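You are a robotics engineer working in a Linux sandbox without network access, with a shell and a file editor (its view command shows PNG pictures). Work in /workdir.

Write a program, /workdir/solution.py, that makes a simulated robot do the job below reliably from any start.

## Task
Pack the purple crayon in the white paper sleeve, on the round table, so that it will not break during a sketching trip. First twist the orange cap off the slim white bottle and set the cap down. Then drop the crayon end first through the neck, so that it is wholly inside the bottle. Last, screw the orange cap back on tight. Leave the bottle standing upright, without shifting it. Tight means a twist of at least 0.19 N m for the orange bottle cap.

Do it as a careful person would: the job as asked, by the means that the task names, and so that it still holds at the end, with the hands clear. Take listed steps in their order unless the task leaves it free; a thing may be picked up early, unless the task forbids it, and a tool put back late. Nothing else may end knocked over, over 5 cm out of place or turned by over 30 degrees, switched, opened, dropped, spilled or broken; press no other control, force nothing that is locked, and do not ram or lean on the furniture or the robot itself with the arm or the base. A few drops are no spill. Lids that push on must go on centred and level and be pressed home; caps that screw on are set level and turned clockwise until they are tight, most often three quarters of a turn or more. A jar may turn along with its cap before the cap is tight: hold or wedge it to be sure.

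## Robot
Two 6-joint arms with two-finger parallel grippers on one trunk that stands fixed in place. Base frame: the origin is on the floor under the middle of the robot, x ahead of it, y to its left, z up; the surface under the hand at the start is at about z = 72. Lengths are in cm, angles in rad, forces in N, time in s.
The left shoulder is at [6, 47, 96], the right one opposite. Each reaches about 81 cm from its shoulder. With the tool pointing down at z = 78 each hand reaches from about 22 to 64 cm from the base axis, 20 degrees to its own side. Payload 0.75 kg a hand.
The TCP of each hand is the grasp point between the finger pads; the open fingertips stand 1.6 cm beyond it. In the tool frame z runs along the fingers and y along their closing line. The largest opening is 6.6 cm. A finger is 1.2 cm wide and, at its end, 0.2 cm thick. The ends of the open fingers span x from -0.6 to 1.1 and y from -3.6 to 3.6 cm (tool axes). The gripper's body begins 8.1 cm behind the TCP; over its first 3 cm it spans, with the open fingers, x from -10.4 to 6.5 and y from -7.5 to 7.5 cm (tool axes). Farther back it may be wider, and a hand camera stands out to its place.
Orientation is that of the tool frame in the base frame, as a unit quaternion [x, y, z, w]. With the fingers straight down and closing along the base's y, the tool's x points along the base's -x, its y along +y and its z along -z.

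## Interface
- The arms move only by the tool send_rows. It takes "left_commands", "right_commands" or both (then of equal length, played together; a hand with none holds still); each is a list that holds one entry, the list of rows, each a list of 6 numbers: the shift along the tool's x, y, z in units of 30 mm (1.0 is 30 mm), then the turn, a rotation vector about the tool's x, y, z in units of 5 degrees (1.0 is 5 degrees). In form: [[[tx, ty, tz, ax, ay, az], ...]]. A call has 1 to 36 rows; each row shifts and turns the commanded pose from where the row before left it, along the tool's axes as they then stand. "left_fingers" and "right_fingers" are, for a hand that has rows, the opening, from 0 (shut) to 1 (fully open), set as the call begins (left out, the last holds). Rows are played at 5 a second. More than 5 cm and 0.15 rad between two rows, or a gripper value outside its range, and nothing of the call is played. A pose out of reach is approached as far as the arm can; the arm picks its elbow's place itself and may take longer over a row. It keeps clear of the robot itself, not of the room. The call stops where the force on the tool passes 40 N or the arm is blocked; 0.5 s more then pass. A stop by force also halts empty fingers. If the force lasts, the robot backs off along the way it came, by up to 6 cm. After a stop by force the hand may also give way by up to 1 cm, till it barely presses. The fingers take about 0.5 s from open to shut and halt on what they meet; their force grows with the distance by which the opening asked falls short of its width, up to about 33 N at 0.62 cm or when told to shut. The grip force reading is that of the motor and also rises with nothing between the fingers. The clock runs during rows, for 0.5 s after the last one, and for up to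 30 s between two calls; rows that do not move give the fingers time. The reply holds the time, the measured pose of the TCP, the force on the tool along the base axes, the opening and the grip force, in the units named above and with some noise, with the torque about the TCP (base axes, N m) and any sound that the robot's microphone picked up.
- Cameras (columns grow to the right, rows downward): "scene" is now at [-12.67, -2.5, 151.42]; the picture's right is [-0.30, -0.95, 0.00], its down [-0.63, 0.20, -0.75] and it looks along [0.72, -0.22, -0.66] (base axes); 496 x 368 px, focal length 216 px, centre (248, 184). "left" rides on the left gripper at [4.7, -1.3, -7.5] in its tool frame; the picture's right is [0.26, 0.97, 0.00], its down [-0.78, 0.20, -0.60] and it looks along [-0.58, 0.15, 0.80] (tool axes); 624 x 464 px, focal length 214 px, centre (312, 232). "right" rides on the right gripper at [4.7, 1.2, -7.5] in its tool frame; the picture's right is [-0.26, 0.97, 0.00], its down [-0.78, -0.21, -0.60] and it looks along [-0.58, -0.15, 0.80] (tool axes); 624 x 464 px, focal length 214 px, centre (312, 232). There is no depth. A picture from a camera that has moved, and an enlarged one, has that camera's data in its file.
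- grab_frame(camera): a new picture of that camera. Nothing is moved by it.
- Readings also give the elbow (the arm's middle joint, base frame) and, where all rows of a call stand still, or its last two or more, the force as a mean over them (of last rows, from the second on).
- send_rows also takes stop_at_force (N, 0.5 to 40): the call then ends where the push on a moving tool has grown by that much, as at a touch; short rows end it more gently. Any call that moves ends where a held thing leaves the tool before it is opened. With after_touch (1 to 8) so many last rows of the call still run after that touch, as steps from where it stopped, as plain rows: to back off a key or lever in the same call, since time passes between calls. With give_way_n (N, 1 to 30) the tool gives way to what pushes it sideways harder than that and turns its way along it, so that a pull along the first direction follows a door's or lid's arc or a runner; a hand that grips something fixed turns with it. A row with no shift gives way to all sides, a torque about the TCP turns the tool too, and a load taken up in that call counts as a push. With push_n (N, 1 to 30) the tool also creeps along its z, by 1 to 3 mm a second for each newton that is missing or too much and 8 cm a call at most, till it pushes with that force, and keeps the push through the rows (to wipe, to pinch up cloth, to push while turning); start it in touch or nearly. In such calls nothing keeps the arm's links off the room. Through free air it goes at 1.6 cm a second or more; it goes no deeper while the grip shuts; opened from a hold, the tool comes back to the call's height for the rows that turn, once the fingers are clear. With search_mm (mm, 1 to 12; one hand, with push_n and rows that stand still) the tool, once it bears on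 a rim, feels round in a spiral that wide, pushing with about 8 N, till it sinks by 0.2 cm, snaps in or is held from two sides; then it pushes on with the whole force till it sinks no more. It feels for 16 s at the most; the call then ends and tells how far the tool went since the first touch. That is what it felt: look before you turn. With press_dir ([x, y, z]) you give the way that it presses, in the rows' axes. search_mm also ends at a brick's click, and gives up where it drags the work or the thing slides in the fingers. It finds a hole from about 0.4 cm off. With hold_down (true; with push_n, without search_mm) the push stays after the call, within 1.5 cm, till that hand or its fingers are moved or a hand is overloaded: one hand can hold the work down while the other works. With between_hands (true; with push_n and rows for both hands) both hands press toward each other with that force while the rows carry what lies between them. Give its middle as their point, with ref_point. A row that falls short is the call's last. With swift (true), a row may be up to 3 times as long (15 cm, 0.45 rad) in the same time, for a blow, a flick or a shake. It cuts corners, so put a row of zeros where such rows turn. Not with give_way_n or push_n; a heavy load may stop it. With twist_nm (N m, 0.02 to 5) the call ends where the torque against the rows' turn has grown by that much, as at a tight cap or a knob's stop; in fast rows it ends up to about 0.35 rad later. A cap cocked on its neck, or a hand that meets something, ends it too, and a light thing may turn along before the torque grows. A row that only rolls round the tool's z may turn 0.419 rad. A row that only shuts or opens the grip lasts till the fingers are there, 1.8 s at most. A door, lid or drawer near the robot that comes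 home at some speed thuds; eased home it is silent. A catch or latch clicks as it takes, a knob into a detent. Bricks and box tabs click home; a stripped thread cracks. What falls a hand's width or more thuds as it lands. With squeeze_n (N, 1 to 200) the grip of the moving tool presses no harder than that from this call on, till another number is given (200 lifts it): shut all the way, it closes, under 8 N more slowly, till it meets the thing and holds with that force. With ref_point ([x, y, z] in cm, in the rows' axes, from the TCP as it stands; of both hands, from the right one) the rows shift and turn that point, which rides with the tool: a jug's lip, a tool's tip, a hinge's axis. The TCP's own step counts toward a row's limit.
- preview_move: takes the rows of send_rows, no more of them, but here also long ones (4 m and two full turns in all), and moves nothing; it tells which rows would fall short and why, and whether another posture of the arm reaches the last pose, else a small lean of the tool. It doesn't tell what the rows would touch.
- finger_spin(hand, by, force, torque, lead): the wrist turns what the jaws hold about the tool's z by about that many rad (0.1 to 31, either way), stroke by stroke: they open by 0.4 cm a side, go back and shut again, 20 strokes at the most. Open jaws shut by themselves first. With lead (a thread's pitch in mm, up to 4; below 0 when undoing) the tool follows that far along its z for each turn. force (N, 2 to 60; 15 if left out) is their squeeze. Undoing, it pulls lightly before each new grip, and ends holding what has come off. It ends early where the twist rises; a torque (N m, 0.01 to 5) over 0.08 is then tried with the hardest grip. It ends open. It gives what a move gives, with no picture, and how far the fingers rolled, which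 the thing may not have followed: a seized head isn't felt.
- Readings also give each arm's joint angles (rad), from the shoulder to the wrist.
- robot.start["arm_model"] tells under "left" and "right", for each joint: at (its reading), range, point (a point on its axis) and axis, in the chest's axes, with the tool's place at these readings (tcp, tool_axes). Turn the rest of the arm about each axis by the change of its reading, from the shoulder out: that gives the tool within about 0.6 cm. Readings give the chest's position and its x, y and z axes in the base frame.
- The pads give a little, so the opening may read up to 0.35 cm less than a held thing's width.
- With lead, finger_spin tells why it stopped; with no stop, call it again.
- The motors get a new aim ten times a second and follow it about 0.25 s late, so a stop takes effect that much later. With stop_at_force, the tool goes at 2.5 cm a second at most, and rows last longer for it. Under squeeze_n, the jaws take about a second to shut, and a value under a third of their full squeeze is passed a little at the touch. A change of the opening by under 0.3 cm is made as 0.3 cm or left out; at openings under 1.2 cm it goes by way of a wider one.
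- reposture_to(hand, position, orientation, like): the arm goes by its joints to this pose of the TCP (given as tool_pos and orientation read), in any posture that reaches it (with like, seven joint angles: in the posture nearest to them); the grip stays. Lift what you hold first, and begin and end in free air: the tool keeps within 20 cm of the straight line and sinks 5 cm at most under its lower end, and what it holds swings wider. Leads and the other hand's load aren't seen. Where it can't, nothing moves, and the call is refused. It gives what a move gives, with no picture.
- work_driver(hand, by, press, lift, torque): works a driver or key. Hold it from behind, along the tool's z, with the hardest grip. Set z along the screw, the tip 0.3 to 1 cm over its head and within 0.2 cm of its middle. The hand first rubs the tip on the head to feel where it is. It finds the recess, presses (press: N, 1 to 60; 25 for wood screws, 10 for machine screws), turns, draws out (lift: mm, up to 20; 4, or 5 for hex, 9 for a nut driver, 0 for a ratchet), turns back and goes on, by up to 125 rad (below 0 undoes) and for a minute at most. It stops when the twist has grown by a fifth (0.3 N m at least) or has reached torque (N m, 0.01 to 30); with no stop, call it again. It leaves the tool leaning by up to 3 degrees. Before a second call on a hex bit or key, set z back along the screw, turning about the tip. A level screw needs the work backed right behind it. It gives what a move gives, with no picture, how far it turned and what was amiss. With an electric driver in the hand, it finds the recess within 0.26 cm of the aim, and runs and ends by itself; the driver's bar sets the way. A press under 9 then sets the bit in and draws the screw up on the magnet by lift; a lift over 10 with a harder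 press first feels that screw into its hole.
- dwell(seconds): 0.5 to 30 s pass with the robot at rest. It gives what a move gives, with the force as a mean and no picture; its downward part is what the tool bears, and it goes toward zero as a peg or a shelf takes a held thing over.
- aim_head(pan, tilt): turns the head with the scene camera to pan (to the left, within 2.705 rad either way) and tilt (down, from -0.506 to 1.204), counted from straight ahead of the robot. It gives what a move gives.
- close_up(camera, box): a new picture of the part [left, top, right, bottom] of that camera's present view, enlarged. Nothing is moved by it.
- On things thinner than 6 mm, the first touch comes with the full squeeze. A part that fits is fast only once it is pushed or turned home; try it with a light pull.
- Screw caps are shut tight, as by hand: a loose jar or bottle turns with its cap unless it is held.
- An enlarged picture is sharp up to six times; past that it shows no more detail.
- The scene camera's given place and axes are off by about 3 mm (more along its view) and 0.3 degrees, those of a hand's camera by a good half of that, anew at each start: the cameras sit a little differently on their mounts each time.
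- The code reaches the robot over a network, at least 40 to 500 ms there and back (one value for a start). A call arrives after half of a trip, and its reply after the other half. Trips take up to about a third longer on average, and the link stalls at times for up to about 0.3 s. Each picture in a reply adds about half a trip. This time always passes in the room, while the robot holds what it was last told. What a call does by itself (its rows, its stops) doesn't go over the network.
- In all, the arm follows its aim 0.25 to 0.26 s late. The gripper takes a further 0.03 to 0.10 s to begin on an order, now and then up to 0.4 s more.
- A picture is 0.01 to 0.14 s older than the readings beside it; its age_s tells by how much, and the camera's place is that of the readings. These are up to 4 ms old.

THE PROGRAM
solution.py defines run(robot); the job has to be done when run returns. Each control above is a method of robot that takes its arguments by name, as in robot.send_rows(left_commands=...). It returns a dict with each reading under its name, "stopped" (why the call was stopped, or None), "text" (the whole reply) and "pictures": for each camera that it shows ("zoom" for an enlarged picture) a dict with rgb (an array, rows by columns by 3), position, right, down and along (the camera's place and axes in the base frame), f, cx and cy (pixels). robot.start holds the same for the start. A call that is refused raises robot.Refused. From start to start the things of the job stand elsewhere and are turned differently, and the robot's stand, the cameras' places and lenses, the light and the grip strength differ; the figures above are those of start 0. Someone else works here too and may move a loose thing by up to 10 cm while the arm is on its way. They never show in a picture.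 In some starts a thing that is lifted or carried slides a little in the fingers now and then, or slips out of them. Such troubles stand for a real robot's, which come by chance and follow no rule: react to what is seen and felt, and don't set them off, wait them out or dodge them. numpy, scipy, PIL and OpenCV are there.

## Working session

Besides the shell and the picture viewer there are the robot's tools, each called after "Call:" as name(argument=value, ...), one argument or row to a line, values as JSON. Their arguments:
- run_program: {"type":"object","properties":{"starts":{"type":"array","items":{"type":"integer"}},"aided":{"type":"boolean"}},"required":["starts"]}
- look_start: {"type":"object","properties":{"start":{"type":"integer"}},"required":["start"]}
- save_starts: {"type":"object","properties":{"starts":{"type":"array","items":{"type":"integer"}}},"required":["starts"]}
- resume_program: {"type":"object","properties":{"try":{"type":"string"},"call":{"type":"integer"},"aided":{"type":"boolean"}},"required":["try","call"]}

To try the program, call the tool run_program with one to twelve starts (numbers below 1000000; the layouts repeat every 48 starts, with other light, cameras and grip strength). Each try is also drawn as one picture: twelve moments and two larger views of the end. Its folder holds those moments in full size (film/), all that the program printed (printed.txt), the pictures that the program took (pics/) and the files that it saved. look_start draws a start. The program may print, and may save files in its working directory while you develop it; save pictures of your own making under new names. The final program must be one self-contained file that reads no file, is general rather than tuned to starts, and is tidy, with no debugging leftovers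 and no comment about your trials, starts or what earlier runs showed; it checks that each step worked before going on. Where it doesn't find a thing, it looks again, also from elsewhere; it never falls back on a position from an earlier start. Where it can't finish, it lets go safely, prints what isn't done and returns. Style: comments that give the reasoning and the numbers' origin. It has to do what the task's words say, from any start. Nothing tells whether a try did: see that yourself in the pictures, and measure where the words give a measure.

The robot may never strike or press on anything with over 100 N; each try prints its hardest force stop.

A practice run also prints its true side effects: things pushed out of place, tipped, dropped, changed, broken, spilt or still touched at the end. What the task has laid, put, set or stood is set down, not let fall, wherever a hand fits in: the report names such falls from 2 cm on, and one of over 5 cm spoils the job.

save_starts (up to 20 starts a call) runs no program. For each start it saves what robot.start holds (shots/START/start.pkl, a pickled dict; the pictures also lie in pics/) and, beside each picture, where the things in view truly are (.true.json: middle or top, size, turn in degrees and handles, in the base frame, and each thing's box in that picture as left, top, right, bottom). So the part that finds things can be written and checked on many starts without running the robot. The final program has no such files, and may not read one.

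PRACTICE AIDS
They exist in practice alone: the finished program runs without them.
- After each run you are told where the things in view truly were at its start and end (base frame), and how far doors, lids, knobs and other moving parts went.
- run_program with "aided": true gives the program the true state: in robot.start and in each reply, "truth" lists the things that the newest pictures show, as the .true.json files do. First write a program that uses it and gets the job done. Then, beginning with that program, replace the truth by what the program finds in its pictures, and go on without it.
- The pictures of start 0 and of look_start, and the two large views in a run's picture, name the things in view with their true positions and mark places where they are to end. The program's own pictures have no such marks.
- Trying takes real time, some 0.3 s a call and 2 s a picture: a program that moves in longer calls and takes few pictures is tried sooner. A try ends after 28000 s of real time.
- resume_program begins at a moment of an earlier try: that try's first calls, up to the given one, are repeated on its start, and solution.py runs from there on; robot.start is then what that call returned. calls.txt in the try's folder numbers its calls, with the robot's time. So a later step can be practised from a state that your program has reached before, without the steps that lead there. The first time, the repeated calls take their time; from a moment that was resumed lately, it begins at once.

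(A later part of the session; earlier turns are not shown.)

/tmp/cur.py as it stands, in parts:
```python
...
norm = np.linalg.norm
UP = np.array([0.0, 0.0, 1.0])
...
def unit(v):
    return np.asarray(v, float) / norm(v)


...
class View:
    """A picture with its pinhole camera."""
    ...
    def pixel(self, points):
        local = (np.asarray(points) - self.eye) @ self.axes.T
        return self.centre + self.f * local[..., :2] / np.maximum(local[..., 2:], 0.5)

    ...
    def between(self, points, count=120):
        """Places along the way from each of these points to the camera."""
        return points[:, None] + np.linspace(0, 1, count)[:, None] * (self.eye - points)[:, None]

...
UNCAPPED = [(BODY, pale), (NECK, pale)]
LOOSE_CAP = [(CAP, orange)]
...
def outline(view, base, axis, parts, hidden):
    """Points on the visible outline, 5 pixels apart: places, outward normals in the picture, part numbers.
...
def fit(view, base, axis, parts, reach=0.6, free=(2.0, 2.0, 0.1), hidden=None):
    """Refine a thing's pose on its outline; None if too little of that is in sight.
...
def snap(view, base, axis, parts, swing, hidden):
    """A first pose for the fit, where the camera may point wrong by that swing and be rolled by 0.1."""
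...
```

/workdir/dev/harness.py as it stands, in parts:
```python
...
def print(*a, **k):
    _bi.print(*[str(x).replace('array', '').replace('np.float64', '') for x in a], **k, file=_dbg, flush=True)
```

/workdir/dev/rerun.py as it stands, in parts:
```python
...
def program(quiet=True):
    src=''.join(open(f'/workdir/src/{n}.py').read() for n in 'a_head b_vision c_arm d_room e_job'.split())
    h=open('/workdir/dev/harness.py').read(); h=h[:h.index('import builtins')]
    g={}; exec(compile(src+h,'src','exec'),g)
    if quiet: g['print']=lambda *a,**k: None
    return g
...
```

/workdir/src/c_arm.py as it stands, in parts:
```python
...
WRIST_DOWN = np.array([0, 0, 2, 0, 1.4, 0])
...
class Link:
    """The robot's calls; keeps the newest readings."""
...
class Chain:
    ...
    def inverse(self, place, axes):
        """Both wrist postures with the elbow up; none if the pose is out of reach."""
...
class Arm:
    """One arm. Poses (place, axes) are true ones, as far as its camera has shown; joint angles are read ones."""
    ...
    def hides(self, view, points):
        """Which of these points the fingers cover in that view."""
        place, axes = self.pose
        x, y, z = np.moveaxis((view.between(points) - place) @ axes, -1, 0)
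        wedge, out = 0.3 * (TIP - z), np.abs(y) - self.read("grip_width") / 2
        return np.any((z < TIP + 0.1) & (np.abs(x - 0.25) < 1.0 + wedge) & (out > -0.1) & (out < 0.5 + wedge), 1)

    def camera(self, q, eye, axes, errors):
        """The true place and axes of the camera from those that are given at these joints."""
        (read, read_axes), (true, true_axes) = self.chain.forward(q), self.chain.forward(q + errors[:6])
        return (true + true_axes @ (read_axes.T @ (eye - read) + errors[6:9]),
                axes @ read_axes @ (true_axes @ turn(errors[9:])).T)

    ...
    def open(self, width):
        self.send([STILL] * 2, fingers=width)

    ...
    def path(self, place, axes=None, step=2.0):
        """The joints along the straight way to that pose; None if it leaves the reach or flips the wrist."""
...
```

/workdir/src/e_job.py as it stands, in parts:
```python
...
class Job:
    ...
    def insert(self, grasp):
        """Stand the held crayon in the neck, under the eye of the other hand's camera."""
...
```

Call:
resume_program(
  try="121_start291",
  call=194,
  aided=true,
)

```text
start 291: the program ran to its end; ended at 328 s after 1 calls; force stops 0; side effects: varnish bottle was pushed out of place; varnish bottle is still touched; varnish bottle/cap is still touched; picture: runs/122_start291/film.png
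truly, at the start (base frame, cm): empty varnish bottle middle [58.6, -25.4, 79.5], turned -101.0 degrees; crayon middle [49.1, 6.8, 72.4], turned -151.0 degrees; orange bottle cap middle [58.6, -25.4, 86.6], turned -101.0 degrees; white bottle cap middle [33.5, -43.6, 73.1], turned -135.0 degrees
truly, at the end (base frame, cm): empty varnish bottle middle [47.8, -13.8, 79.5], turned -82.0 degrees; crayon middle [47.9, -13.4, 77.0], turned 87.0 degrees; orange bottle cap middle [48.7, -13.8, 88.2], turned -68.0 degrees; dark putty eraser middle [72.5, -6.4, 72.9]; narrow white paintbrush middle [65.7, 7.6, 79.2], turned -157.0 degrees; linseed oil bottle middle [76.3, -16.3, 79.1], turned -170.0 degrees; black round paintbrush middle [70.6, 4.9, 84.4], turned -153.0 degrees; wide white paintbrush middle [68.7, 7.6, 79.3], turned -138.0 degrees; red brush pot middle [66.7, 9.0, 77.0], turned -135.0 degrees; fine round paintbrush middle [70.8, 6.0, 83.2], turned -130.0 degrees; brown round paintbrush middle [71.2, 6.4, 82.8], turned -130.0 degrees; capped round paintbrush middle [71.9, 6.4, 85.7], turned -147.0 degrees; orange round paintbrush middle [72.1, 8.5, 84.0], turned -142.0 degrees; medium flat paintbrush middle [70.7, 11.4, 82.1], turned -99.0 degrees; white bottle cap middle [33.5, -43.6, 73.1], turned -135.0 degrees; small dark flat paintbrush middle [70.0, 12.4, 81.7], turned -114.0 degrees
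right_tool_pos [48.49, -13.28, 88.72]
right_contact_force [8.6, 6.2, 8.7]
right_moment [-0.09, 0.26, 0.03]
right_grip_width 2.98
left_tool_pos [46.85, -14.86, 81.58]
left_contact_force [-2.0, 3.5, 2.1]
{'name': 'empty varnish bottle', 'centre': [47.8, -13.8, 79.5], 'size': [3.0, 3.0, 15.0], 'yaw': -82.0, 'tilt': 1, 'foot_top_z': [72.0, 87.0]}
{'name': 'crayon', 'centre': [47.9, -13.4, 77.0], 'size': [9.2, 0.8, 0.8], 'yaw': 86.0, 'tilt': 96, 'foot_top_z': [72.4, 81.6]}
{'name': 'orange bottle cap', 'centre': [48.7, -13.8, 88.2], 'size': [3.1, 3.1, 2.4], 'yaw': -68.0, 'tilt': 2, 'foot_top_z': [86.9, 89.4]}
```

Call:
resume_program(
  try="121_start291",
  call=198,
  aided=true,
)

```text
start 291: the program ran to its end; ended at 335 s after 1 calls; force stops 0; side effects: varnish bottle was pushed out of place; varnish bottle is still touched; varnish bottle/cap is still touched; picture: runs/123_start291/film.png
truly, at the start (base frame, cm): empty varnish bottle middle [58.6, -25.4, 79.5], turned -101.0 degrees; crayon middle [49.1, 6.8, 72.4], turned -151.0 degrees; orange bottle cap middle [58.6, -25.4, 86.6], turned -101.0 degrees; white bottle cap middle [33.5, -43.6, 73.1], turned -135.0 degrees
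truly, at the end (base frame, cm): empty varnish bottle middle [47.9, -13.8, 79.5], turned -82.0 degrees; orange bottle cap middle [48.6, -13.9, 88.2], turned -68.0 degrees; narrow white paintbrush middle [65.7, 7.6, 79.2], turned -157.0 degrees; linseed oil bottle middle [76.3, -16.3, 79.1], turned -170.0 degrees; black round paintbrush middle [70.6, 4.9, 84.4], turned -153.0 degrees; wide white paintbrush middle [68.7, 7.6, 79.3], turned -138.0 degrees; red brush pot middle [66.7, 9.0, 77.0], turned -135.0 degrees; brown round paintbrush middle [71.2, 6.4, 82.8], turned -130.0 degrees; capped round paintbrush middle [71.9, 6.4, 85.7], turned -147.0 degrees; orange round paintbrush middle [72.1, 8.5, 84.0], turned -142.0 degrees; medium flat paintbrush middle [70.7, 11.4, 82.1], turned -99.0 degrees; white bottle cap middle [33.5, -43.6, 73.1], turned -135.0 degrees; small dark flat paintbrush middle [70.0, 12.4, 81.7], turned -114.0 degrees; dark flat paintbrush middle [70.5, 13.2, 83.5], turned -115.0 degrees; wide orange flat paintbrush middle [69.0, 14.6, 83.9], turned -107.0 degrees; charcoal box middle [77.6, -33.0, 73.0], turned -123.0 degrees
right_tool_pos [48.37, -13.33, 88.74]
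right_contact_force [10.9, 7.2, 5.3]
right_moment [-0.08, 0.34, 0.05]
right_grip_width 2.98
left_tool_pos [46.86, -14.86, 81.59]
left_contact_force [-1.2, 2.4, 1.4]
{'name': 'empty varnish bottle', 'centre': [47.9, -13.8, 79.5], 'size': [3.0, 3.0, 15.0], 'yaw': -82.0, 'tilt': 1, 'foot_top_z': [72.0, 87.0]}
{'name': 'orange bottle cap', 'centre': [48.6, -13.9, 88.2], 'size': [3.1, 3.1, 2.4], 'yaw': -68.0, 'tilt': 3, 'foot_top_z': [86.9, 89.4]}
```

Call:
resume_program(
  try="121_start291",
  call=206,
  aided=true,
)

```text
start 291: the program ran to its end; ended at 348 s after 1 calls; force stops 0; side effects: varnish bottle was pushed out of place; varnish bottle is still touched; varnish bottle/cap is still touched; picture: runs/124_start291/film.png
truly, at the start (base frame, cm): empty varnish bottle middle [58.6, -25.4, 79.5], turned -101.0 degrees; crayon middle [49.1, 6.8, 72.4], turned -151.0 degrees; orange bottle cap middle [58.6, -25.4, 86.6], turned -101.0 degrees; white bottle cap middle [33.5, -43.6, 73.1], turned -135.0 degrees
truly, at the end (base frame, cm): empty varnish bottle middle [47.9, -13.8, 79.5], turned -82.0 degrees; orange bottle cap middle [49.0, -13.6, 88.1], turned -67.0 degrees; narrow white paintbrush middle [65.7, 7.6, 79.2], turned -157.0 degrees; linseed oil bottle middle [76.3, -16.3, 79.1], turned -170.0 degrees; black round paintbrush middle [70.6, 4.9, 84.4], turned -153.0 degrees; wide white paintbrush middle [68.7, 7.6, 79.3], turned -138.0 degrees; red brush pot middle [66.7, 9.0, 77.0], turned -135.0 degrees; brown round paintbrush middle [71.2, 6.4, 82.8], turned -130.0 degrees; capped round paintbrush middle [71.9, 6.4, 85.7], turned -147.0 degrees; orange round paintbrush middle [72.1, 8.5, 84.0], turned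 -142.0 degrees; medium flat paintbrush middle [70.7, 11.4, 82.1], turned -99.0 degrees; white bottle cap middle [33.5, -43.6, 73.1], turned -135.0 degrees; small dark flat paintbrush middle [70.0, 12.4, 81.7], turned -114.0 degrees; dark flat paintbrush middle [70.5, 13.2, 83.5], turned -115.0 degrees; wide orange flat paintbrush middle [69.0, 14.6, 83.9], turned -107.0 degrees; charcoal box middle [77.6, -33.0, 73.0], turned -123.0 degrees
right_tool_pos [48.71, -13.07, 88.67]
right_contact_force [6.5, 5.0, 10.1]
right_moment [-0.3, 0.48, 0.04]
right_grip_width 2.97
left_tool_pos [46.87, -14.86, 81.58]
left_contact_force [-0.1, 1.4, 0.7]
{'name': 'empty varnish bottle', 'centre': [47.9, -13.8, 79.5], 'size': [3.0, 3.0, 15.0], 'yaw': -82.0, 'tilt': 1, 'foot_top_z': [72.0, 87.0]}
{'name': 'orange bottle cap', 'centre': [49.0, -13.6, 88.1], 'size': [3.1, 3.1, 2.4], 'yaw': -67.0, 'tilt': 4, 'foot_top_z': [86.8, 89.4]}
```

Call:
resume_program(
  try="121_start291",
  call=210,
  aided=true,
)

```text
start 291: the program ran to its end; ended at 355 s after 1 calls; force stops 0; side effects: varnish bottle was pushed out of place; varnish bottle is still touched; varnish bottle/cap is still touched; picture: runs/125_start291/film.png
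truly, at the start (base frame, cm): empty varnish bottle middle [58.6, -25.4, 79.5], turned -101.0 degrees; crayon middle [49.1, 6.8, 72.4], turned -151.0 degrees; orange bottle cap middle [58.6, -25.4, 86.6], turned -101.0 degrees; white bottle cap middle [33.5, -43.6, 73.1], turned -135.0 degrees
truly, at the end (base frame, cm): empty varnish bottle middle [47.9, -13.8, 79.5], turned -82.0 degrees; orange bottle cap middle [48.8, -13.7, 88.1], turned -67.0 degrees; narrow white paintbrush middle [65.7, 7.6, 79.2], turned -157.0 degrees; linseed oil bottle middle [76.3, -16.3, 79.1], turned -170.0 degrees; black round paintbrush middle [70.6, 4.9, 84.4], turned -153.0 degrees; wide white paintbrush middle [68.7, 7.6, 79.3], turned -138.0 degrees; red brush pot middle [66.7, 9.0, 77.0], turned -135.0 degrees; brown round paintbrush middle [71.2, 6.4, 82.8], turned -130.0 degrees; capped round paintbrush middle [71.9, 6.4, 85.7], turned -147.0 degrees; orange round paintbrush middle [72.1, 8.5, 84.0], turned -142.0 degrees; medium flat paintbrush middle [70.7, 11.4, 82.1], turned -99.0 degrees; white bottle cap middle [33.5, -43.6, 73.1], turned -135.0 degrees; small dark flat paintbrush middle [70.0, 12.4, 81.7], turned -114.0 degrees; dark flat paintbrush middle [70.5, 13.2, 83.5], turned -115.0 degrees; wide orange flat paintbrush middle [69.0, 14.6, 83.9], turned -107.0 degrees; charcoal box middle [77.6, -33.0, 73.0], turned -123.0 degrees
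right_tool_pos [48.54, -13.17, 88.68]
right_contact_force [-2.5, -1.8, 1.9]
right_moment [0.09, -0.2, 0.0]
right_grip_width 2.97
left_tool_pos [46.85, -14.88, 81.59]
left_contact_force [-0.5, 1.0, 0.9]
{'name': 'empty varnish bottle', 'centre': [47.9, -13.8, 79.5], 'size': [3.0, 3.0, 15.0], 'yaw': -82.0, 'tilt': 1, 'foot_top_z': [72.0, 87.0]}
{'name': 'orange bottle cap', 'centre': [48.8, -13.7, 88.1], 'size': [3.1, 3.1, 2.4], 'yaw': -67.0, 'tilt': 4, 'foot_top_z': [86.8, 89.4]}
```

```bash
cd /workdir && cp old/solution_final5.py solution.py && md5sum solution.py
```

```text
f53eea754f167ee278d7d46b91a81aa3  solution.py
```

```bash
cd /workdir && cat mk.sh final.sh && ls dev src && grep -n "dbg" src/e_job.py | head -60 && sh mk.sh full && md5sum solution.py
```

```text
cat src/a_head.py src/b_vision.py src/c_arm.py src/d_room.py src/e_job.py dev/harness.py dev/$1.py > solution.py; python -m py_compile solution.py
cat src/a_head.py src/b_vision.py src/c_arm.py src/d_room.py src/e_job.py | grep -v '# dbg$' > ${1:-solution.py}; python -m py_compile ${1:-solution.py}
dev:
allsurveys.pkl
an1.py
an10.py
an11.py
an12.py
an13.py
an14.py
an15.py
an16.py
an17.py
an18.py
an19.py
an2.py
an20.py
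an21.py
an22.py
an23.py
an24.py
an25.py
an26.py
an3.py
an30.py
an31.py
an32.py
an33.py
an34.py
an4.py
an40.py
an41.py
an42.py
an43.py
an44.py
an5.py
an50.py
an51.py
an52.py
an53.py
an54.py
an55.py
an56.py
an57.py
an58.py
an59.py
an6.py
an60.py
an61.py
an62.py
an63.py
an7.py
an70.py
an71.py
an72.py
an73.py
an74.py
an75.py
an76.py
an77.py
an78.py
an79.py
an8.py
an80.py
an9.py
an90.py
an91.py
an92.py
an93.py
an94.py
an95.py
an96.py
an97.py
base.py
blind.py
body.py
brief.sh
cal.pkl
cands.pkl
capacity.py
check.py
drawin.py
e1.py
e10.py
e11.py
e12.py
e13.py
e14.py
e15.py
e2.py
e3.py
e4.py
e5.py
e6.py
e7.py
e8.py
e9.py
edges.py
expo.py
full.py
harness.py
kin.py
kinsim.py
layouts.pkl
leantest.py
nearpot.py
pm.py
potsim.py
probe.py
probe2.py
redtest.py
release_probe.py
rerun.py
rim.py
short.py
show.py
slip.py
sum.sh
surveys.pkl
untwist.py
vis.py
weak.py
why2.py
why3.py
whynot.py

src:
a_head.py
b_vision.py
c_arm.py
d_room.py
e_job.py
106:        print('  travel', arm.hand, goal.round(2), 'stops', len(set(stops)), round(room(stops), 1), needed.round(1))  # dbg
206:        print('  sight', arm.hand, seen and ((seen.base + 10 * seen.axis - self.foot - 10 * UP).round(2), np.degrees(seen.axis[:2]).round(1), seen.share.round(2)), np.degrees(arm.errors[:6]).round(1), arm.errors[6:9].round(2))  # dbg
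284:        state(arm, 'hold'); tr(self.link, 1)  # dbg
308:            state(arm, 'carried'); tr(self.link)  # dbg
366:        tr(self.link)  # dbg
402:            print('  see', seen and ((seen.base - base).round(2), np.degrees(seen.axis[:2]).round(1), seen.share.round(2)))  # dbg
410:        state(arm, 'cap'); tr(self.link)  # dbg
432:            state(arm, 'broke'); tr(self.link, 1)  # dbg
451:        state(turner, 'undone'); tr(self.link, 1)  # dbg
455:        state(turner, 'lifted'); state(holder); tr(self.link, 1)  # dbg
465:        tr(self.link)  # dbg
480:        state(arm, 'cap picked'); tr(self.link, 1)  # dbg
528:            print('  seat', misses, arm.load[0].round(2), np.degrees((axes.T @ cap.axis)[:2]).round(1), 'off', (cap.base - aim - height * axis).round(2), round(height, 2), base.round(2), np.degrees(axis[:2]).round(1), cap.share.round(2), body.share.round(2)); tr(self.link)  # dbg
537:            state(arm, 'seated %.2f' % ((arm.pose[0] - start) @ axis)); tr(self.link, 1)  # dbg
565:            print('   turn %.2f twist %.2f z %.2f' % (turned, twists[-1], arm.pose[0][2]), arm.read('contact_force'))  # dbg
566:        tr(self.link, 1)  # dbg
588:        tr(self.link)  # dbg
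684:        state(arm, 'crayon'); tr(self.link, 1)  # dbg
690:        print('draw in', arm.hand, grasp.cost, grasp.tilt, grasp.skew, grasp.gap, grasp.drag)  # dbg
697:        tr(self.link, 1)  # dbg
734:        print('  watch', bottle and (shift.round(2), bottle.share.round(2)))  # dbg
751:        print('  in hand', np.round(arm.load, 2).tolist(), '->', ((ends - place) @ axes).round(2).tolist(), 'mid', (ends.mean(0) - self.foot - RIM * UP).round(2), 'lean', np.degrees(unit(ends[1] - ends[0])[:2]).round(1)); tr(self.link, 1)  # dbg
779:                print('  dipped', (lower - mouth).round(2)); tr(self.link, 1)  # dbg
787:        state(arm, 'inserted'); tr(self.link, 1)  # dbg
811:        print('grasp', arm.hand, grasp.cost, grasp.tilt, grasp.end, spread(grasp.hull, self.foot))  # dbg
837:            import traceback; isinstance(trouble, Trouble) or print('CRASH', traceback.format_exc())  # dbg
847:        print('== done', left[0][1])  # dbg
df0defd0755cc448cf151712dc8dc2d9  solution.py
```

Call:
run_program(
  starts=[291],
  aided=true,
)

```text
start 291: the program ran to its end; ended at 444 s after 266 calls; force stops 0; side effects: none; picture: runs/126_start291/film.png
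truly, at the start (base frame, cm): empty varnish bottle middle [58.6, -25.4, 79.5], turned -101.0 degrees; crayon middle [49.1, 6.8, 72.4], turned -151.0 degrees; orange bottle cap middle [58.6, -25.4, 86.6], turned -101.0 degrees; white bottle cap middle [33.5, -43.6, 73.1], turned -135.0 degrees
truly, at the end (base frame, cm): empty varnish bottle middle [58.8, -25.3, 79.5], turned -84.0 degrees; crayon middle [58.9, -25.2, 77.0], turned 50.0 degrees; white bottle cap middle [33.5, -43.6, 73.1], turned -135.0 degrees; water tub middle [43.3, -62.5, 78.2], turned -153.0 degrees; orange bottle cap middle [58.8, -25.3, 86.6], turned 16.0 degrees
truly, parts that move: charcoal box tray slides from 0 (shut) to 82 (open) mm: 0 at the start, 0 to 0 on the way, 0 at the end
```

```bash
cd /workdir && cp old/solution_final5.py solution.py && md5sum solution.py && ls runs | tail -3
```

```text
f53eea754f167ee278d7d46b91a81aa3  solution.py
124_start291
125_start291
126_start291
```

```bash
cd /workdir && md5sum solution.py old/solution_final5.py && cat dev/harness.py dev/full.py && grep -n -A2 "  seat\|seated\|cap picked" runs/126_start291/dbg.txt | cut -c1-300
```

```text
f53eea754f167ee278d7d46b91a81aa3  solution.py
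f53eea754f167ee278d7d46b91a81aa3  old/solution_final5.py


import pickle as _pk, time as _tm
np.set_printoptions(suppress=True, precision=2, linewidth=200)
class Rec:
    def __init__(s, robot):
        s._r = robot; s.start = robot.start; s.Refused = robot.Refused; s.log = [('start','',{},dict(robot.start))]; s.notes = []
    def __getattr__(s, name):
        f = getattr(s._r, name)
        def g(**k):
            r = f(**k)
            s.log.append((name, '', k, {a: (b if a != 'pictures' else {c: dict(d) for c, d in b.items()}) for a, b in r.items()}))
            extra = [l for l in r['text'].split('\n') if not l.startswith(('left_', 'right_', 'chest', 'head', 'time', 'stops so')) and 'joints allow' not in l and 'of its own' not in l and name!='grab_frame']
            if extra or r.get('stopped'): print('  #%d %s' % (len(s.log) - 1, name), r.get('stopped'), extra)
            return r
        return g
    def save(s):
        _pk.dump(s.log, open('log.pkl', 'wb')); _pk.dump(s.notes, open('notes.pkl', 'wb'))
def _note(s, *a): s.robot.notes.append((len(s.robot.log) - 1,) + a)
Link.note = _note
def truth(r): return {x['name']: x for x in r['truth']}
def state(arm, tag=''):
    print('#%d' % (len(arm.link.robot.log) - 1), tag, arm.hand, 't', arm.link.now['time_s'], 'pos', arm.pose[0], 'F', arm.read('contact_force'), 'M', arm.read('moment'), 'w', arm.read('grip_width'), arm.read('grip_force'), 'q', arm.read('joint angles'))
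def restore(robot, run, n):
    log = _pk.load(open('/workdir/runs/%s/log.pkl' % run, 'rb'))[:n + 1]
    now = robot.start; robot.start = log[0][3]; robot.log = log
    link = Link(robot); arms = {h: Arm(link, h) for h in ('left', 'right')}
    for name, _, k, r in log[1:]:
        link.now.update({a: b for a, b in r.items() if b is not None})
        if name == 'reposture_to': arms[k['hand']].aim = np.array(k['position']), Rotation.from_quat(k['orientation']).as_matrix()
        if name == 'send_rows':
            for h, a in arms.items():
                for row in k.get(h + '_commands', [[]])[0]:
                    p, R = a.aim; a.aim = p + R @ np.array(row[:3]) * 3, R @ turn(np.radians(np.array(row[3:]) * 5))
    link.now.update({a: b for a, b in now.items() if b is not None})
    return link, arms['left'], arms['right']
def tr(link, fresh=0):
    if 'truth' not in link.now: return
    if fresh: link('grab_frame', camera='scene')
    T = truth(link.now)
    print('   truth', [(k[:6], T[k]['centre'], T[k]['yaw'], T[k]['tilt']) for k in ('empty varnish bottle', 'orange bottle cap', 'crayon') if k in T])
import builtins as _bi
_dbg = open('dbg.txt', 'w') if __name__ != 'builtins' else None
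def print(*a, **k):
    _bi.print(*[str(x).replace('array', '').replace('np.float64', '') for x in a], **k, file=_dbg, flush=True)

_run = run
def run(robot):
    robot=Rec(robot)
    try: _run(robot)
    finally: robot.save()
147:#190 cap picked right t 310.1 pos [ 56.03 -26.71  73.52] F [1.2, 0.5, -0.7] M [-0.05, 0.18, -0.02] w 2.92 32.9 q [0.377, 0.922, 0.0, 1.196, 0.021, 0.977, -2.8]
148-   truth [('empty ', [47.8, -13.9, 79.8], -64.0, 1), ('orange', [56.2, -27.1, 73.2], -78.0, 0), ('crayon', [47.9, -13.8, 77.3], 149.0, 91)]
149-  travel right [ 0.67  0.58  1.17  0.02  1.34 -2.8 ] stops 3 1.1 [4.  2.  1.3 4. ]
150:  seat 0 [ 0.   -0.11  1.96] [ 0.  -0.2] off [-1.12 -1.32 -0.01] 19.03 [ 47.51 -13.29  72.15] [-0.6  0.2] [1.] [0.86 0.69]
151-   truth [('empty ', [47.8, -13.9, 79.7], -64.0, 1), ('orange', [46.5, -15.2, 92.5], -61.0, 0), ('crayon', [47.9, -13.8, 77.2], 150.0, 91)]
152-    settle right [0.02 0.09 0.02] [ 0.05 -0.02  0.1 ]
153:  seat 0 [-0.05 -0.04  1.95] [ 0.1 -0. ] off [ 0.03  0.05 -0.  ] 15.64 [ 47.46 -13.32  72.15] [-0.6  0.2] [1.] [0.83 0.  ]
154-   truth [('empty ', [47.8, -13.9, 79.7], -64.0, 1), ('orange', [47.7, -13.9, 89.2], -61.0, 1), ('crayon', [47.9, -13.8, 77.2], 152.0, 90)]
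155-    sink [-0.04  0.01  0.11] [-11.1, -9.8, -3.5]
--
159:#201 seated 13.43 right t 327.7 pos [ 47.34 -13.26  87.53] F [-1.8, -1.8, -1.7] M [0.16, -0.43, 0.05] w 2.92 33.3 q [0.679, 0.674, 0.0, 1.169, 0.014, 1.241, -2.803]
160-   truth [('empty ', [47.7, -13.9, 79.6], -64.0, 1), ('orange', [47.6, -13.9, 87.0], -61.0, 1), ('crayon', [47.8, -13.8, 77.1], 179.0, 91)]
161-   turn 0.30 twist 0.11 z 87.49 [9.7, 8.2, 3.8]
```

```bash
cd /workdir && cat dev/rerun.py | head -40; cat runs/121_start291/pics/221_zoom.json; echo; grep "sight right" runs/126_start291/dbg.txt | tail -2; grep -n "def seat_cap" -A48 src/e_job.py | cut -c1-200
```

```text
"""Run the present source against a logged try (replies come back in order)."""
import sys; sys.path.insert(0,'/workdir/dev')
from vis import *
class End(BaseException): pass
class Fake:
    class Refused(Exception): pass
    def __init__(s,run):
        s.all=pickle.load(open(f'/workdir/runs/{run}/log.pkl','rb')); s.start=s.all[0][3]; s.log=s.all[:1]; s.notes=[]
    def __getattr__(s,name):
        def g(**k):
            if len(s.log)>=len(s.all): raise End('log ends')
            e=s.all[len(s.log)]
            if e[0]!=name:
                if name=='reposture_to': raise s.Refused('x')
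                raise End(f'diverges at {len(s.log)}: {name} vs {e[0]}')
            if name=='reposture_to' and np.abs(np.subtract(k['like'],e[2]['like'])).max()>0.08: raise s.Refused('y')
            s.log.append(e); return e[3]
        return g
def program(quiet=True):
    src=''.join(open(f'/workdir/src/{n}.py').read() for n in 'a_head b_vision c_arm d_room e_job'.split())
    h=open('/workdir/dev/harness.py').read(); h=h[:h.index('import builtins')]
    g={}; exec(compile(src+h,'src','exec'),g)
    if quiet: g['print']=lambda *a,**k: None
    return g
def rerun(run,g):
    rb=Fake(run)
    try: g['run'](rb)
    except End as e: return str(e), rb
    return 'finished', rb
{"position": [51.5, -14.73, 98.73], "right": [0.058, -0.9979, -0.0307], "down": [-0.8034, -0.0649, 0.5918], "along": [-0.5925, -0.0097, -0.8055], "f": 512.6, "cx": 319.2, "cy": 377.2, "age_s": 0.017}
  sight right (([-0.05, -0.09,  0.1 ]), ([-0.3, -0.5]), ([1.  , 0.99])) [ 0.5  2.2 -3.9 -1.3  4.5 -0.1] [ 0.08  0.15 -0.16]
  sight right (([0.58, 0.29, 0.39]), ([-0.5, -0.3]), ([0.92, 0.94])) [ 0.5  2.  -3.3 -1.2  3.9 -0.2] [ 0.1   0.15 -0.3 ]
502:    def seat_cap(self, arm):
503-        """Set the held cap over the neck. One picture shows both, so the arm's own errors drop out."""
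504-        place = self.foot + (RIM + 3.5 + CAP_GRIP) * UP - 2 * arm.outward(self.foot)
505-        self.go(arm, place, arm.over(place, UP, -STROKE))
506-        base, axis = self.foot, UP
507-        # after a miss, aim a little nearer to the shoulder or farther off: that is what the camera judges worst
508-        misses, leads = 0, (-0.08, -0.2, 0.08, -0.08)
509-
510-        def hidden(view, points):
511-            sight = view.between(points) - cap.base
512-            height = sight @ cap.axis
513-            in_cap = (np.abs(height - 1.2) < 1.3) & (np.sum(sight ** 2, -1) - height ** 2 < 1.65 ** 2)
514-            return in_cap.any(1) | arm.hides(view, points)
515-
516-        for lean in [0.03] + 11 * [0.004]:   # only the first look shows the neck, and with it how the bottle leans
517-            arm.check_grip(CAP_WIDTH)
518-            place, axes = arm.pose
519-            rim = place + axes @ arm.load[0]
520-            view = arm.look(np.vstack([rings(base, axis, [(0, BOTTLE_WIDTH / 2)], 8), rings(rim, UP, CAP, 8)]))
521-            cap = fit(view, rim, -axes[:, 2], LOOSE_CAP, 0.6, (0.3, 0.3, 0.02 + 0.02 * misses), arm.hides)
522-            body = cap and fit(view, base, axis, UNCAPPED, 0.6, (0.5, 0.2, lean), hidden)
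523-            if not body or cap.share[0] < 0.4 or body.share[0] < 0.4:
524-                raise Trouble("the camera does not show cap and bottle")
525-            arm.load, base, axis = [axes.T @ (cap.base - place)], body.base, body.axis
526-            height = (cap.base - base) @ axis
527-            aim = base + leads[misses] * arm.outward(base)
528-            print('  seat', misses, arm.load[0].round(2), np.degrees((axes.T @ cap.axis)[:2]).round(1), 'off', (cap.base - aim - height * axis).round(2), round(height, 2), base.round(2), np.degree
529-            axes = arm.over(base + (RIM + CAP_GRIP) * axis, axis, -STROKE)
530-            start = aim - axes @ arm.load[0]   # the TCP's place if the cap's edge were at the bottle's foot
531-            if norm(cap.base - aim - height * axis) > 0.15 or height > RIM + 1.2:   # within the play, and near?
532-                arm.settle(start + (RIM + 0.6) * axis, axes, 0.12, 2, 1.0)
533-                continue
534-            for height in (RIM - 0.3, RIM - 0.8, CAP_SEAT + 0.2, CAP_SEAT - 0.3):
535-                if arm.sink(start + height * axis, axes):
536-                    break
537-            state(arm, 'seated %.2f' % ((arm.pose[0] - start) @ axis)); tr(self.link, 1)  # dbg
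538-            if (arm.pose[0] - start) @ axis < RIM - 0.9:   # well below the rim: on the thread
539-                arm.rest, arm.load = None, []
540-                self.regrip(arm, -STROKE)   # let go once, so that the cap lies level
541-                return
542-            arm.line(start + (RIM + 0.6) * axis, axes, 0.7, free=False)
543-            misses += 1
544-            if misses == len(leads):
545-                break
546-        raise Trouble("the cap does not go over the neck")
547-
548-    def tighten(self, arm):
549-        """Turn the cap clockwise; tell after how many rad it was tight, or None if it never was.
550-
```

```bash
cd /workdir && cat > dev/an100.py <<'E'
import sys; sys.path.insert(0,'/workdir/dev')
import pickle, json, cv2, numpy as np
from rerun import program
g=program(); globals().update({k:v for k,v in g.items() if k not in('print','__name__')})
log=pickle.load(open('/workdir/runs/126_start291/log.pkl','rb'))
class R: start=log[0][3]
link=Link(R); arm=Arm(link,'right')
arm.errors=np.r_[np.radians([0.5,2.0,-3.3,-1.2,3.9,-0.2]),0.1,0.15,-0.3,0,0,0]
def load(n):
    j=json.load(open(f'/workdir/runs/121_start291/pics/{n}_zoom.json')); j['rgb']=cv2.imread(f'/workdir/runs/121_start291/pics/{n}_zoom.png')[...,::-1]
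    v=View(j); axes=np.linalg.inv(v.axes)@arm.lens[1]; u,_,w=np.linalg.svd(axes); axes=u@w
    place=v.eye-axes@arm.lens[0]
    q=min(arm.chain.inverse(place,axes),key=lambda q:norm(q-WRIST_DOWN)); q=(q+np.pi)%(2*np.pi)-np.pi
    link.now['right_joint angles']=list(np.insert(q*arm.chain.signs,2,0)); link.now['right_tool_pos']=place; link.now['right_grip_width']=2.97
    v.eye,v.axes=arm.camera(q,v.eye,v.axes,arm.errors); return v
def draw(v,items):
    im=np.uint8(v.rgb[...,::-1]).copy(); im=cv2.resize(im,None,fx=1.5,fy=1.5)
    for b,a,parts,h,c in items:
        p,_,_=outline(v,b,a,parts,h)
        for uv in v.pixel(p): cv2.circle(im,tuple(np.int32((uv+.5)*1.5)),1,c,-1)
    return im
if __name__=='__main__':
  ims=[]
  for seq in (['221','225','228'],['297','300']):
    base,axis=np.array([47.85,-13.7,72.]),UP; ld=np.array([0,0,1.9])
    for n,lean in zip(seq,[0.03]+9*[0.004]):
        v=load(n); place,axes=arm.pose; rim=place+axes@ld
        cap=fit(v,rim,-axes[:,2],LOOSE_CAP,0.6,(0.3,0.3,0.02),arm.hides)
        def hidden(view, points):
            sight = view.between(points) - cap.base
            height = sight @ cap.axis
            in_cap = (np.abs(height - 1.2) < 1.3) & (np.sum(sight ** 2, -1) - height ** 2 < 1.65 ** 2)
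            return in_cap.any(1) | arm.hides(view, points)
        body=fit(v,base,axis,UNCAPPED,0.6,(0.5,0.2,lean),hidden)
        ims.append(draw(v,[(base,axis,UNCAPPED,hidden,(255,0,0)),(cap.base,cap.axis,LOOSE_CAP,arm.hides,(0,255,0)),(body.base,body.axis,UNCAPPED,hidden,(0,0,255))]))
        ld,base,axis=axes.T@(cap.base-place),body.base,body.axis; h=(cap.base-base)@axis
        print(n,'load',ld.round(2),'off',(cap.base-base-h*axis).round(2),round(h,2),base.round(2),np.degrees(axis[:2]).round(1),cap.share.round(2),body.share.round(2))
  ims=[im[:, 150:800] for im in ims]; ims.append(0*ims[0])
  cv2.imwrite('/workdir/m2.png',np.vstack([np.hstack(ims[:3]),np.hstack(ims[3:6])]))
E
python dev/an100.py
```

```text
221 load [-0.15 -0.03  1.85] off [-1.28 -1.3  -0.  ] 17.27 [ 47.51 -13.32  71.99] [ 0.6 -0.6] [1.] [0.44 0.14]
225 load [-0.17 -0.04  1.88] off [ 0.79  0.32 -0.01] 15.54 [ 47.39 -13.38  72.  ] [ 0.6 -0.6] [1.] [0.63 0.  ]
228 load [-0.17 -0.04  1.88] off [ 0.43  0.05 -0.  ] 15.07 [ 47.37 -13.33  71.99] [ 0.6 -0.6] [1.] [0.53 0.  ]
297 load [-0.2  -0.04  1.95] off [-1.23 -1.58  0.  ] 18.98 [ 47.53 -13.42  72.09] [-0.4  0.4] [1.] [0.8  0.63]
300 load [-0.23 -0.04  1.98] off [-0.14  0.01 -0.  ] 15.32 [ 47.49 -13.43  72.11] [-0.3  0.4] [1.] [0.79 0.  ]
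```

View /workdir/m2.png

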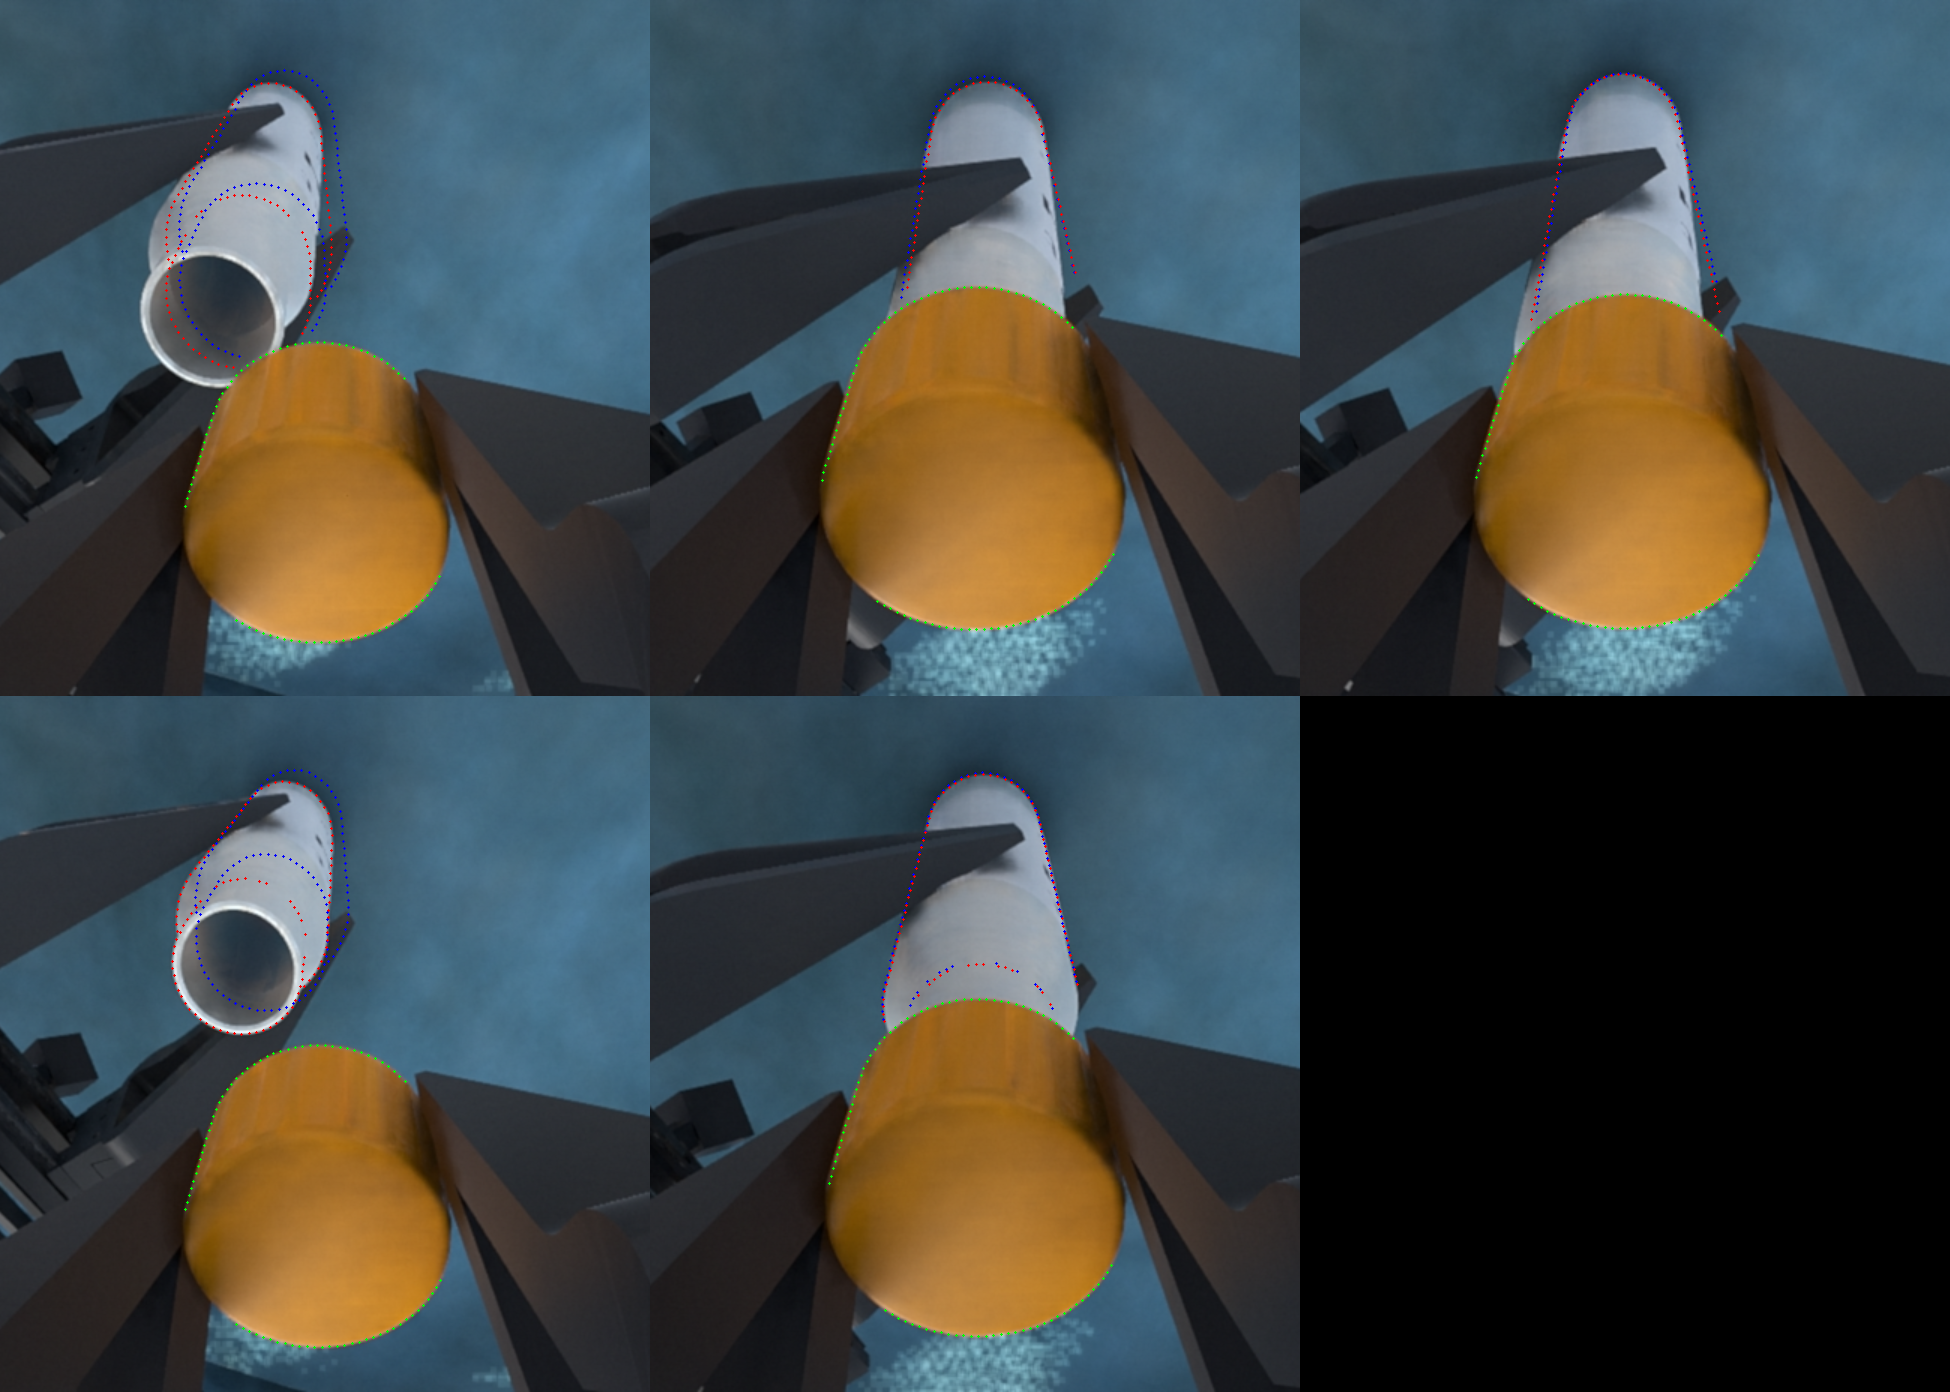

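```bash
cd /workdir && ls runs/*/log.pkl | wc -l && ls runs/*/log.pkl | tail -70 | tr '\n' ' ' && nproc && free -g | head -2 && cat > dev/an101.py <<'E'
import sys; sys.path.insert(0,'/workdir/dev')
from an100 import *
import itertools
def variants(v,base,axis,hidden):
    out={}
    f=lambda b,a,r=0.6: fit(v,b,a,UNCAPPED,r,(0.5,0.2,0.03),hidden)
    out['plain']=f(base,axis)
    out['snap']=f(*snap(v,base,axis,UNCAPPED,0.1,hidden))
    out['wide']=f(base,axis,1.2)
    c=[f(base,unit(axis+[x,y,0])) for x,y in ((0,0),(.04,0),(-.04,0),(0,.04),(0,-.04))]
    out['multi']=max(filter(None,c),key=lambda s:s.share.sum())
    return out
for n in ('221','297'):
    v=load(n); place,axes=arm.pose
    cap=fit(v,place+axes@[0,0,1.9],-axes[:,2],LOOSE_CAP,0.6,(0.3,0.3,0.02),arm.hides)
    def hidden(view, points):
        sight = view.between(points) - cap.base
        height = sight @ cap.axis
        in_cap = (np.abs(height - 1.2) < 1.3) & (np.sum(sight ** 2, -1) - height ** 2 < 1.65 ** 2)
        return in_cap.any(1) | arm.hides(view, points)
    for k,s in variants(v,np.array([47.85,-13.7,72.]),UP,hidden).items():
        print(n,k,s.base.round(2),np.degrees(s.axis[:2]).round(1),'mouth',(s.base+15*s.axis).round(2),s.share.round(2))
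E
python dev/an101.py
```

```text
295
runs/069_start199/log.pkl runs/069_start200/log.pkl runs/069_start201/log.pkl runs/069_start202/log.pkl runs/069_start203/log.pkl runs/069_start204/log.pkl runs/069_start205/log.pkl runs/069_start206/log.pkl runs/069_start207/log.pkl runs/069_start208/log.pkl runs/070_start162/log.pkl runs/070_start202/log.pkl runs/070_start205/log.pkl runs/073_start44/log.pkl runs/073_start47/log.pkl runs/079_start44/log.pkl runs/079_start47/log.pkl runs/079_start70/log.pkl runs/079_start77/log.pkl runs/079_start82/log.pkl runs/079_start85/log.pkl runs/079_start92/log.pkl runs/079_start95/log.pkl runs/080_start83/log.pkl runs/080_start84/log.pkl runs/080_start86/log.pkl runs/080_start87/log.pkl runs/080_start88/log.pkl runs/080_start89/log.pkl runs/080_start90/log.pkl runs/080_start91/log.pkl runs/080_start93/log.pkl runs/080_start94/log.pkl runs/082_start1/log.pkl runs/082_start10/log.pkl runs/082_start13/log.pkl runs/082_start84/log.pkl runs/083_start130/log.pkl runs/083_start131/log.pkl runs/083_start132/log.pkl runs/083_start133/log.pkl runs/083_start134/log.pkl runs/083_start135/log.pkl runs/083_start140/log.pkl runs/083_start143/log.pkl runs/084_start136/log.pkl runs/084_start137/log.pkl runs/084_start138/log.pkl runs/084_start143/log.pkl runs/086_start219/log.pkl runs/086_start239/log.pkl runs/094_start239/log.pkl runs/095_start239/log.pkl runs/096_start239/log.pkl runs/097_start239/log.pkl runs/098_start239/log.pkl runs/099_start239/log.pkl runs/100_start239/log.pkl runs/101_start239/log.pkl runs/102_start239/log.pkl runs/103_start239/log.pkl runs/104_start12/log.pkl runs/104_start2/log.pkl runs/104_start21/log.pkl runs/104_start27/log.pkl runs/104_start44/log.pkl runs/104_start5/log.pkl runs/119_start2/log.pkl runs/119_start24/log.pkl runs/126_start291/log.pkl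 2
               total        used        free      shared  buff/cache   available
Mem:               3           0           3           0           0           3
221 plain [ 47.51 -13.32  71.99] [ 0.6 -0.6] mouth [ 47.68 -13.49  86.99] [0.44 0.14]
221 snap [ 47.53 -13.34  72.17] [-0.5  0.9] mouth [ 47.39 -13.11  87.17] [0.71 0.69]
221 wide [ 47.53 -13.34  72.12] [-0.6  0.9] mouth [ 47.37 -13.1   87.12] [0.71 0.69]
221 multi [ 47.52 -13.34  72.14] [-0.6  0.9] mouth [ 47.38 -13.1   87.14] [0.71 0.66]
297 plain [ 47.53 -13.42  72.09] [-0.4  0.4] mouth [ 47.43 -13.3   87.09] [0.8  0.63]
297 snap [ 47.53 -13.42  72.12] [-0.3  0.4] mouth [ 47.44 -13.31  87.12] [0.8  0.62]
297 wide [ 47.53 -13.42  72.09] [-0.4  0.4] mouth [ 47.43 -13.3   87.09] [0.8  0.74]
297 multi [ 47.53 -13.43  72.08] [-0.4  0.5] mouth [ 47.43 -13.3   87.08] [0.8  0.83]
```

```bash
cd /workdir && cat > dev/an102.py <<'E'
import sys; sys.path.insert(0,'/workdir/dev')
import pickle, glob, cv2, numpy as np
from rerun import program
g=program(); globals().update({k:v for k,v in g.items() if k not in('print','__name__')})
cases=[]
for p in sorted(glob.glob('/workdir/runs/*/log.pkl'))[-170:]:
    try: log=pickle.load(open(p,'rb'))
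    except Exception: continue
    if 'arm_model' not in log[0][3]: continue
    now=dict(log[0][3])
    for i,(name,_,k,r) in enumerate(log[1:],1):
        now.update({a:b for a,b in r.items() if b is not None})
        if name=='close_up' and k['camera']!='scene' and log[i-1][0] in('reposture_to','grab_frame'):
            h=k['camera']
            if 2.6<now[h+'_grip_width']<3.3 and now[h+'_tool_pos'][2]>90.5 and abs(now[h+'_joint angles'][6])>2.6 and 'zoom' in r['pictures'] and 'rgb' in r['pictures']['zoom']:
                keep={a:b for a,b in now.items() if a not in('pictures','truth','text')}
                keep['pictures']={x:{a:(b if a!='rgb' else np.zeros((464,624,3),np.uint8)[:4,:4]) for a,b in log[0][3]['pictures'][x].items()} for x in('left','right')}
                cases.append((p.split('/')[-2],h,r['pictures']['zoom'],keep,{a:b for a,b in log[0][3].items() if a not in('pictures','truth','text')})); break
print(len(cases)); pickle.dump(cases,open('/workdir/dev/firstlooks.pkl','wb'))
E
timeout 560 python dev/an102.py; for f in $(ls runs/*/dbg.txt | tail -150); do grep -A0 -m1 "^  seat 0" $f | sed "s|^|$(echo $f | cut -d/ -f2) |"; done | awk '{print $1, $(NF-1), $NF}' | tr -d '[]' | awk '$3<0.45 || $2<0.55' | head -30
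```

```text
147
059_start111 0.6 
061_start122 0.6 
061_start123 0.6 
061_start127 0.8 
062_start148 0.7 
063_start147 0.7 
063_start150 0.7 
065_start162 0.6 
067_start174 0.7 
068_start195 0.8 
069_start208 0.8 
079_start92 0.7 
080_start88 0.6 
083_start131 0.6 
084_start143 0.5 
```

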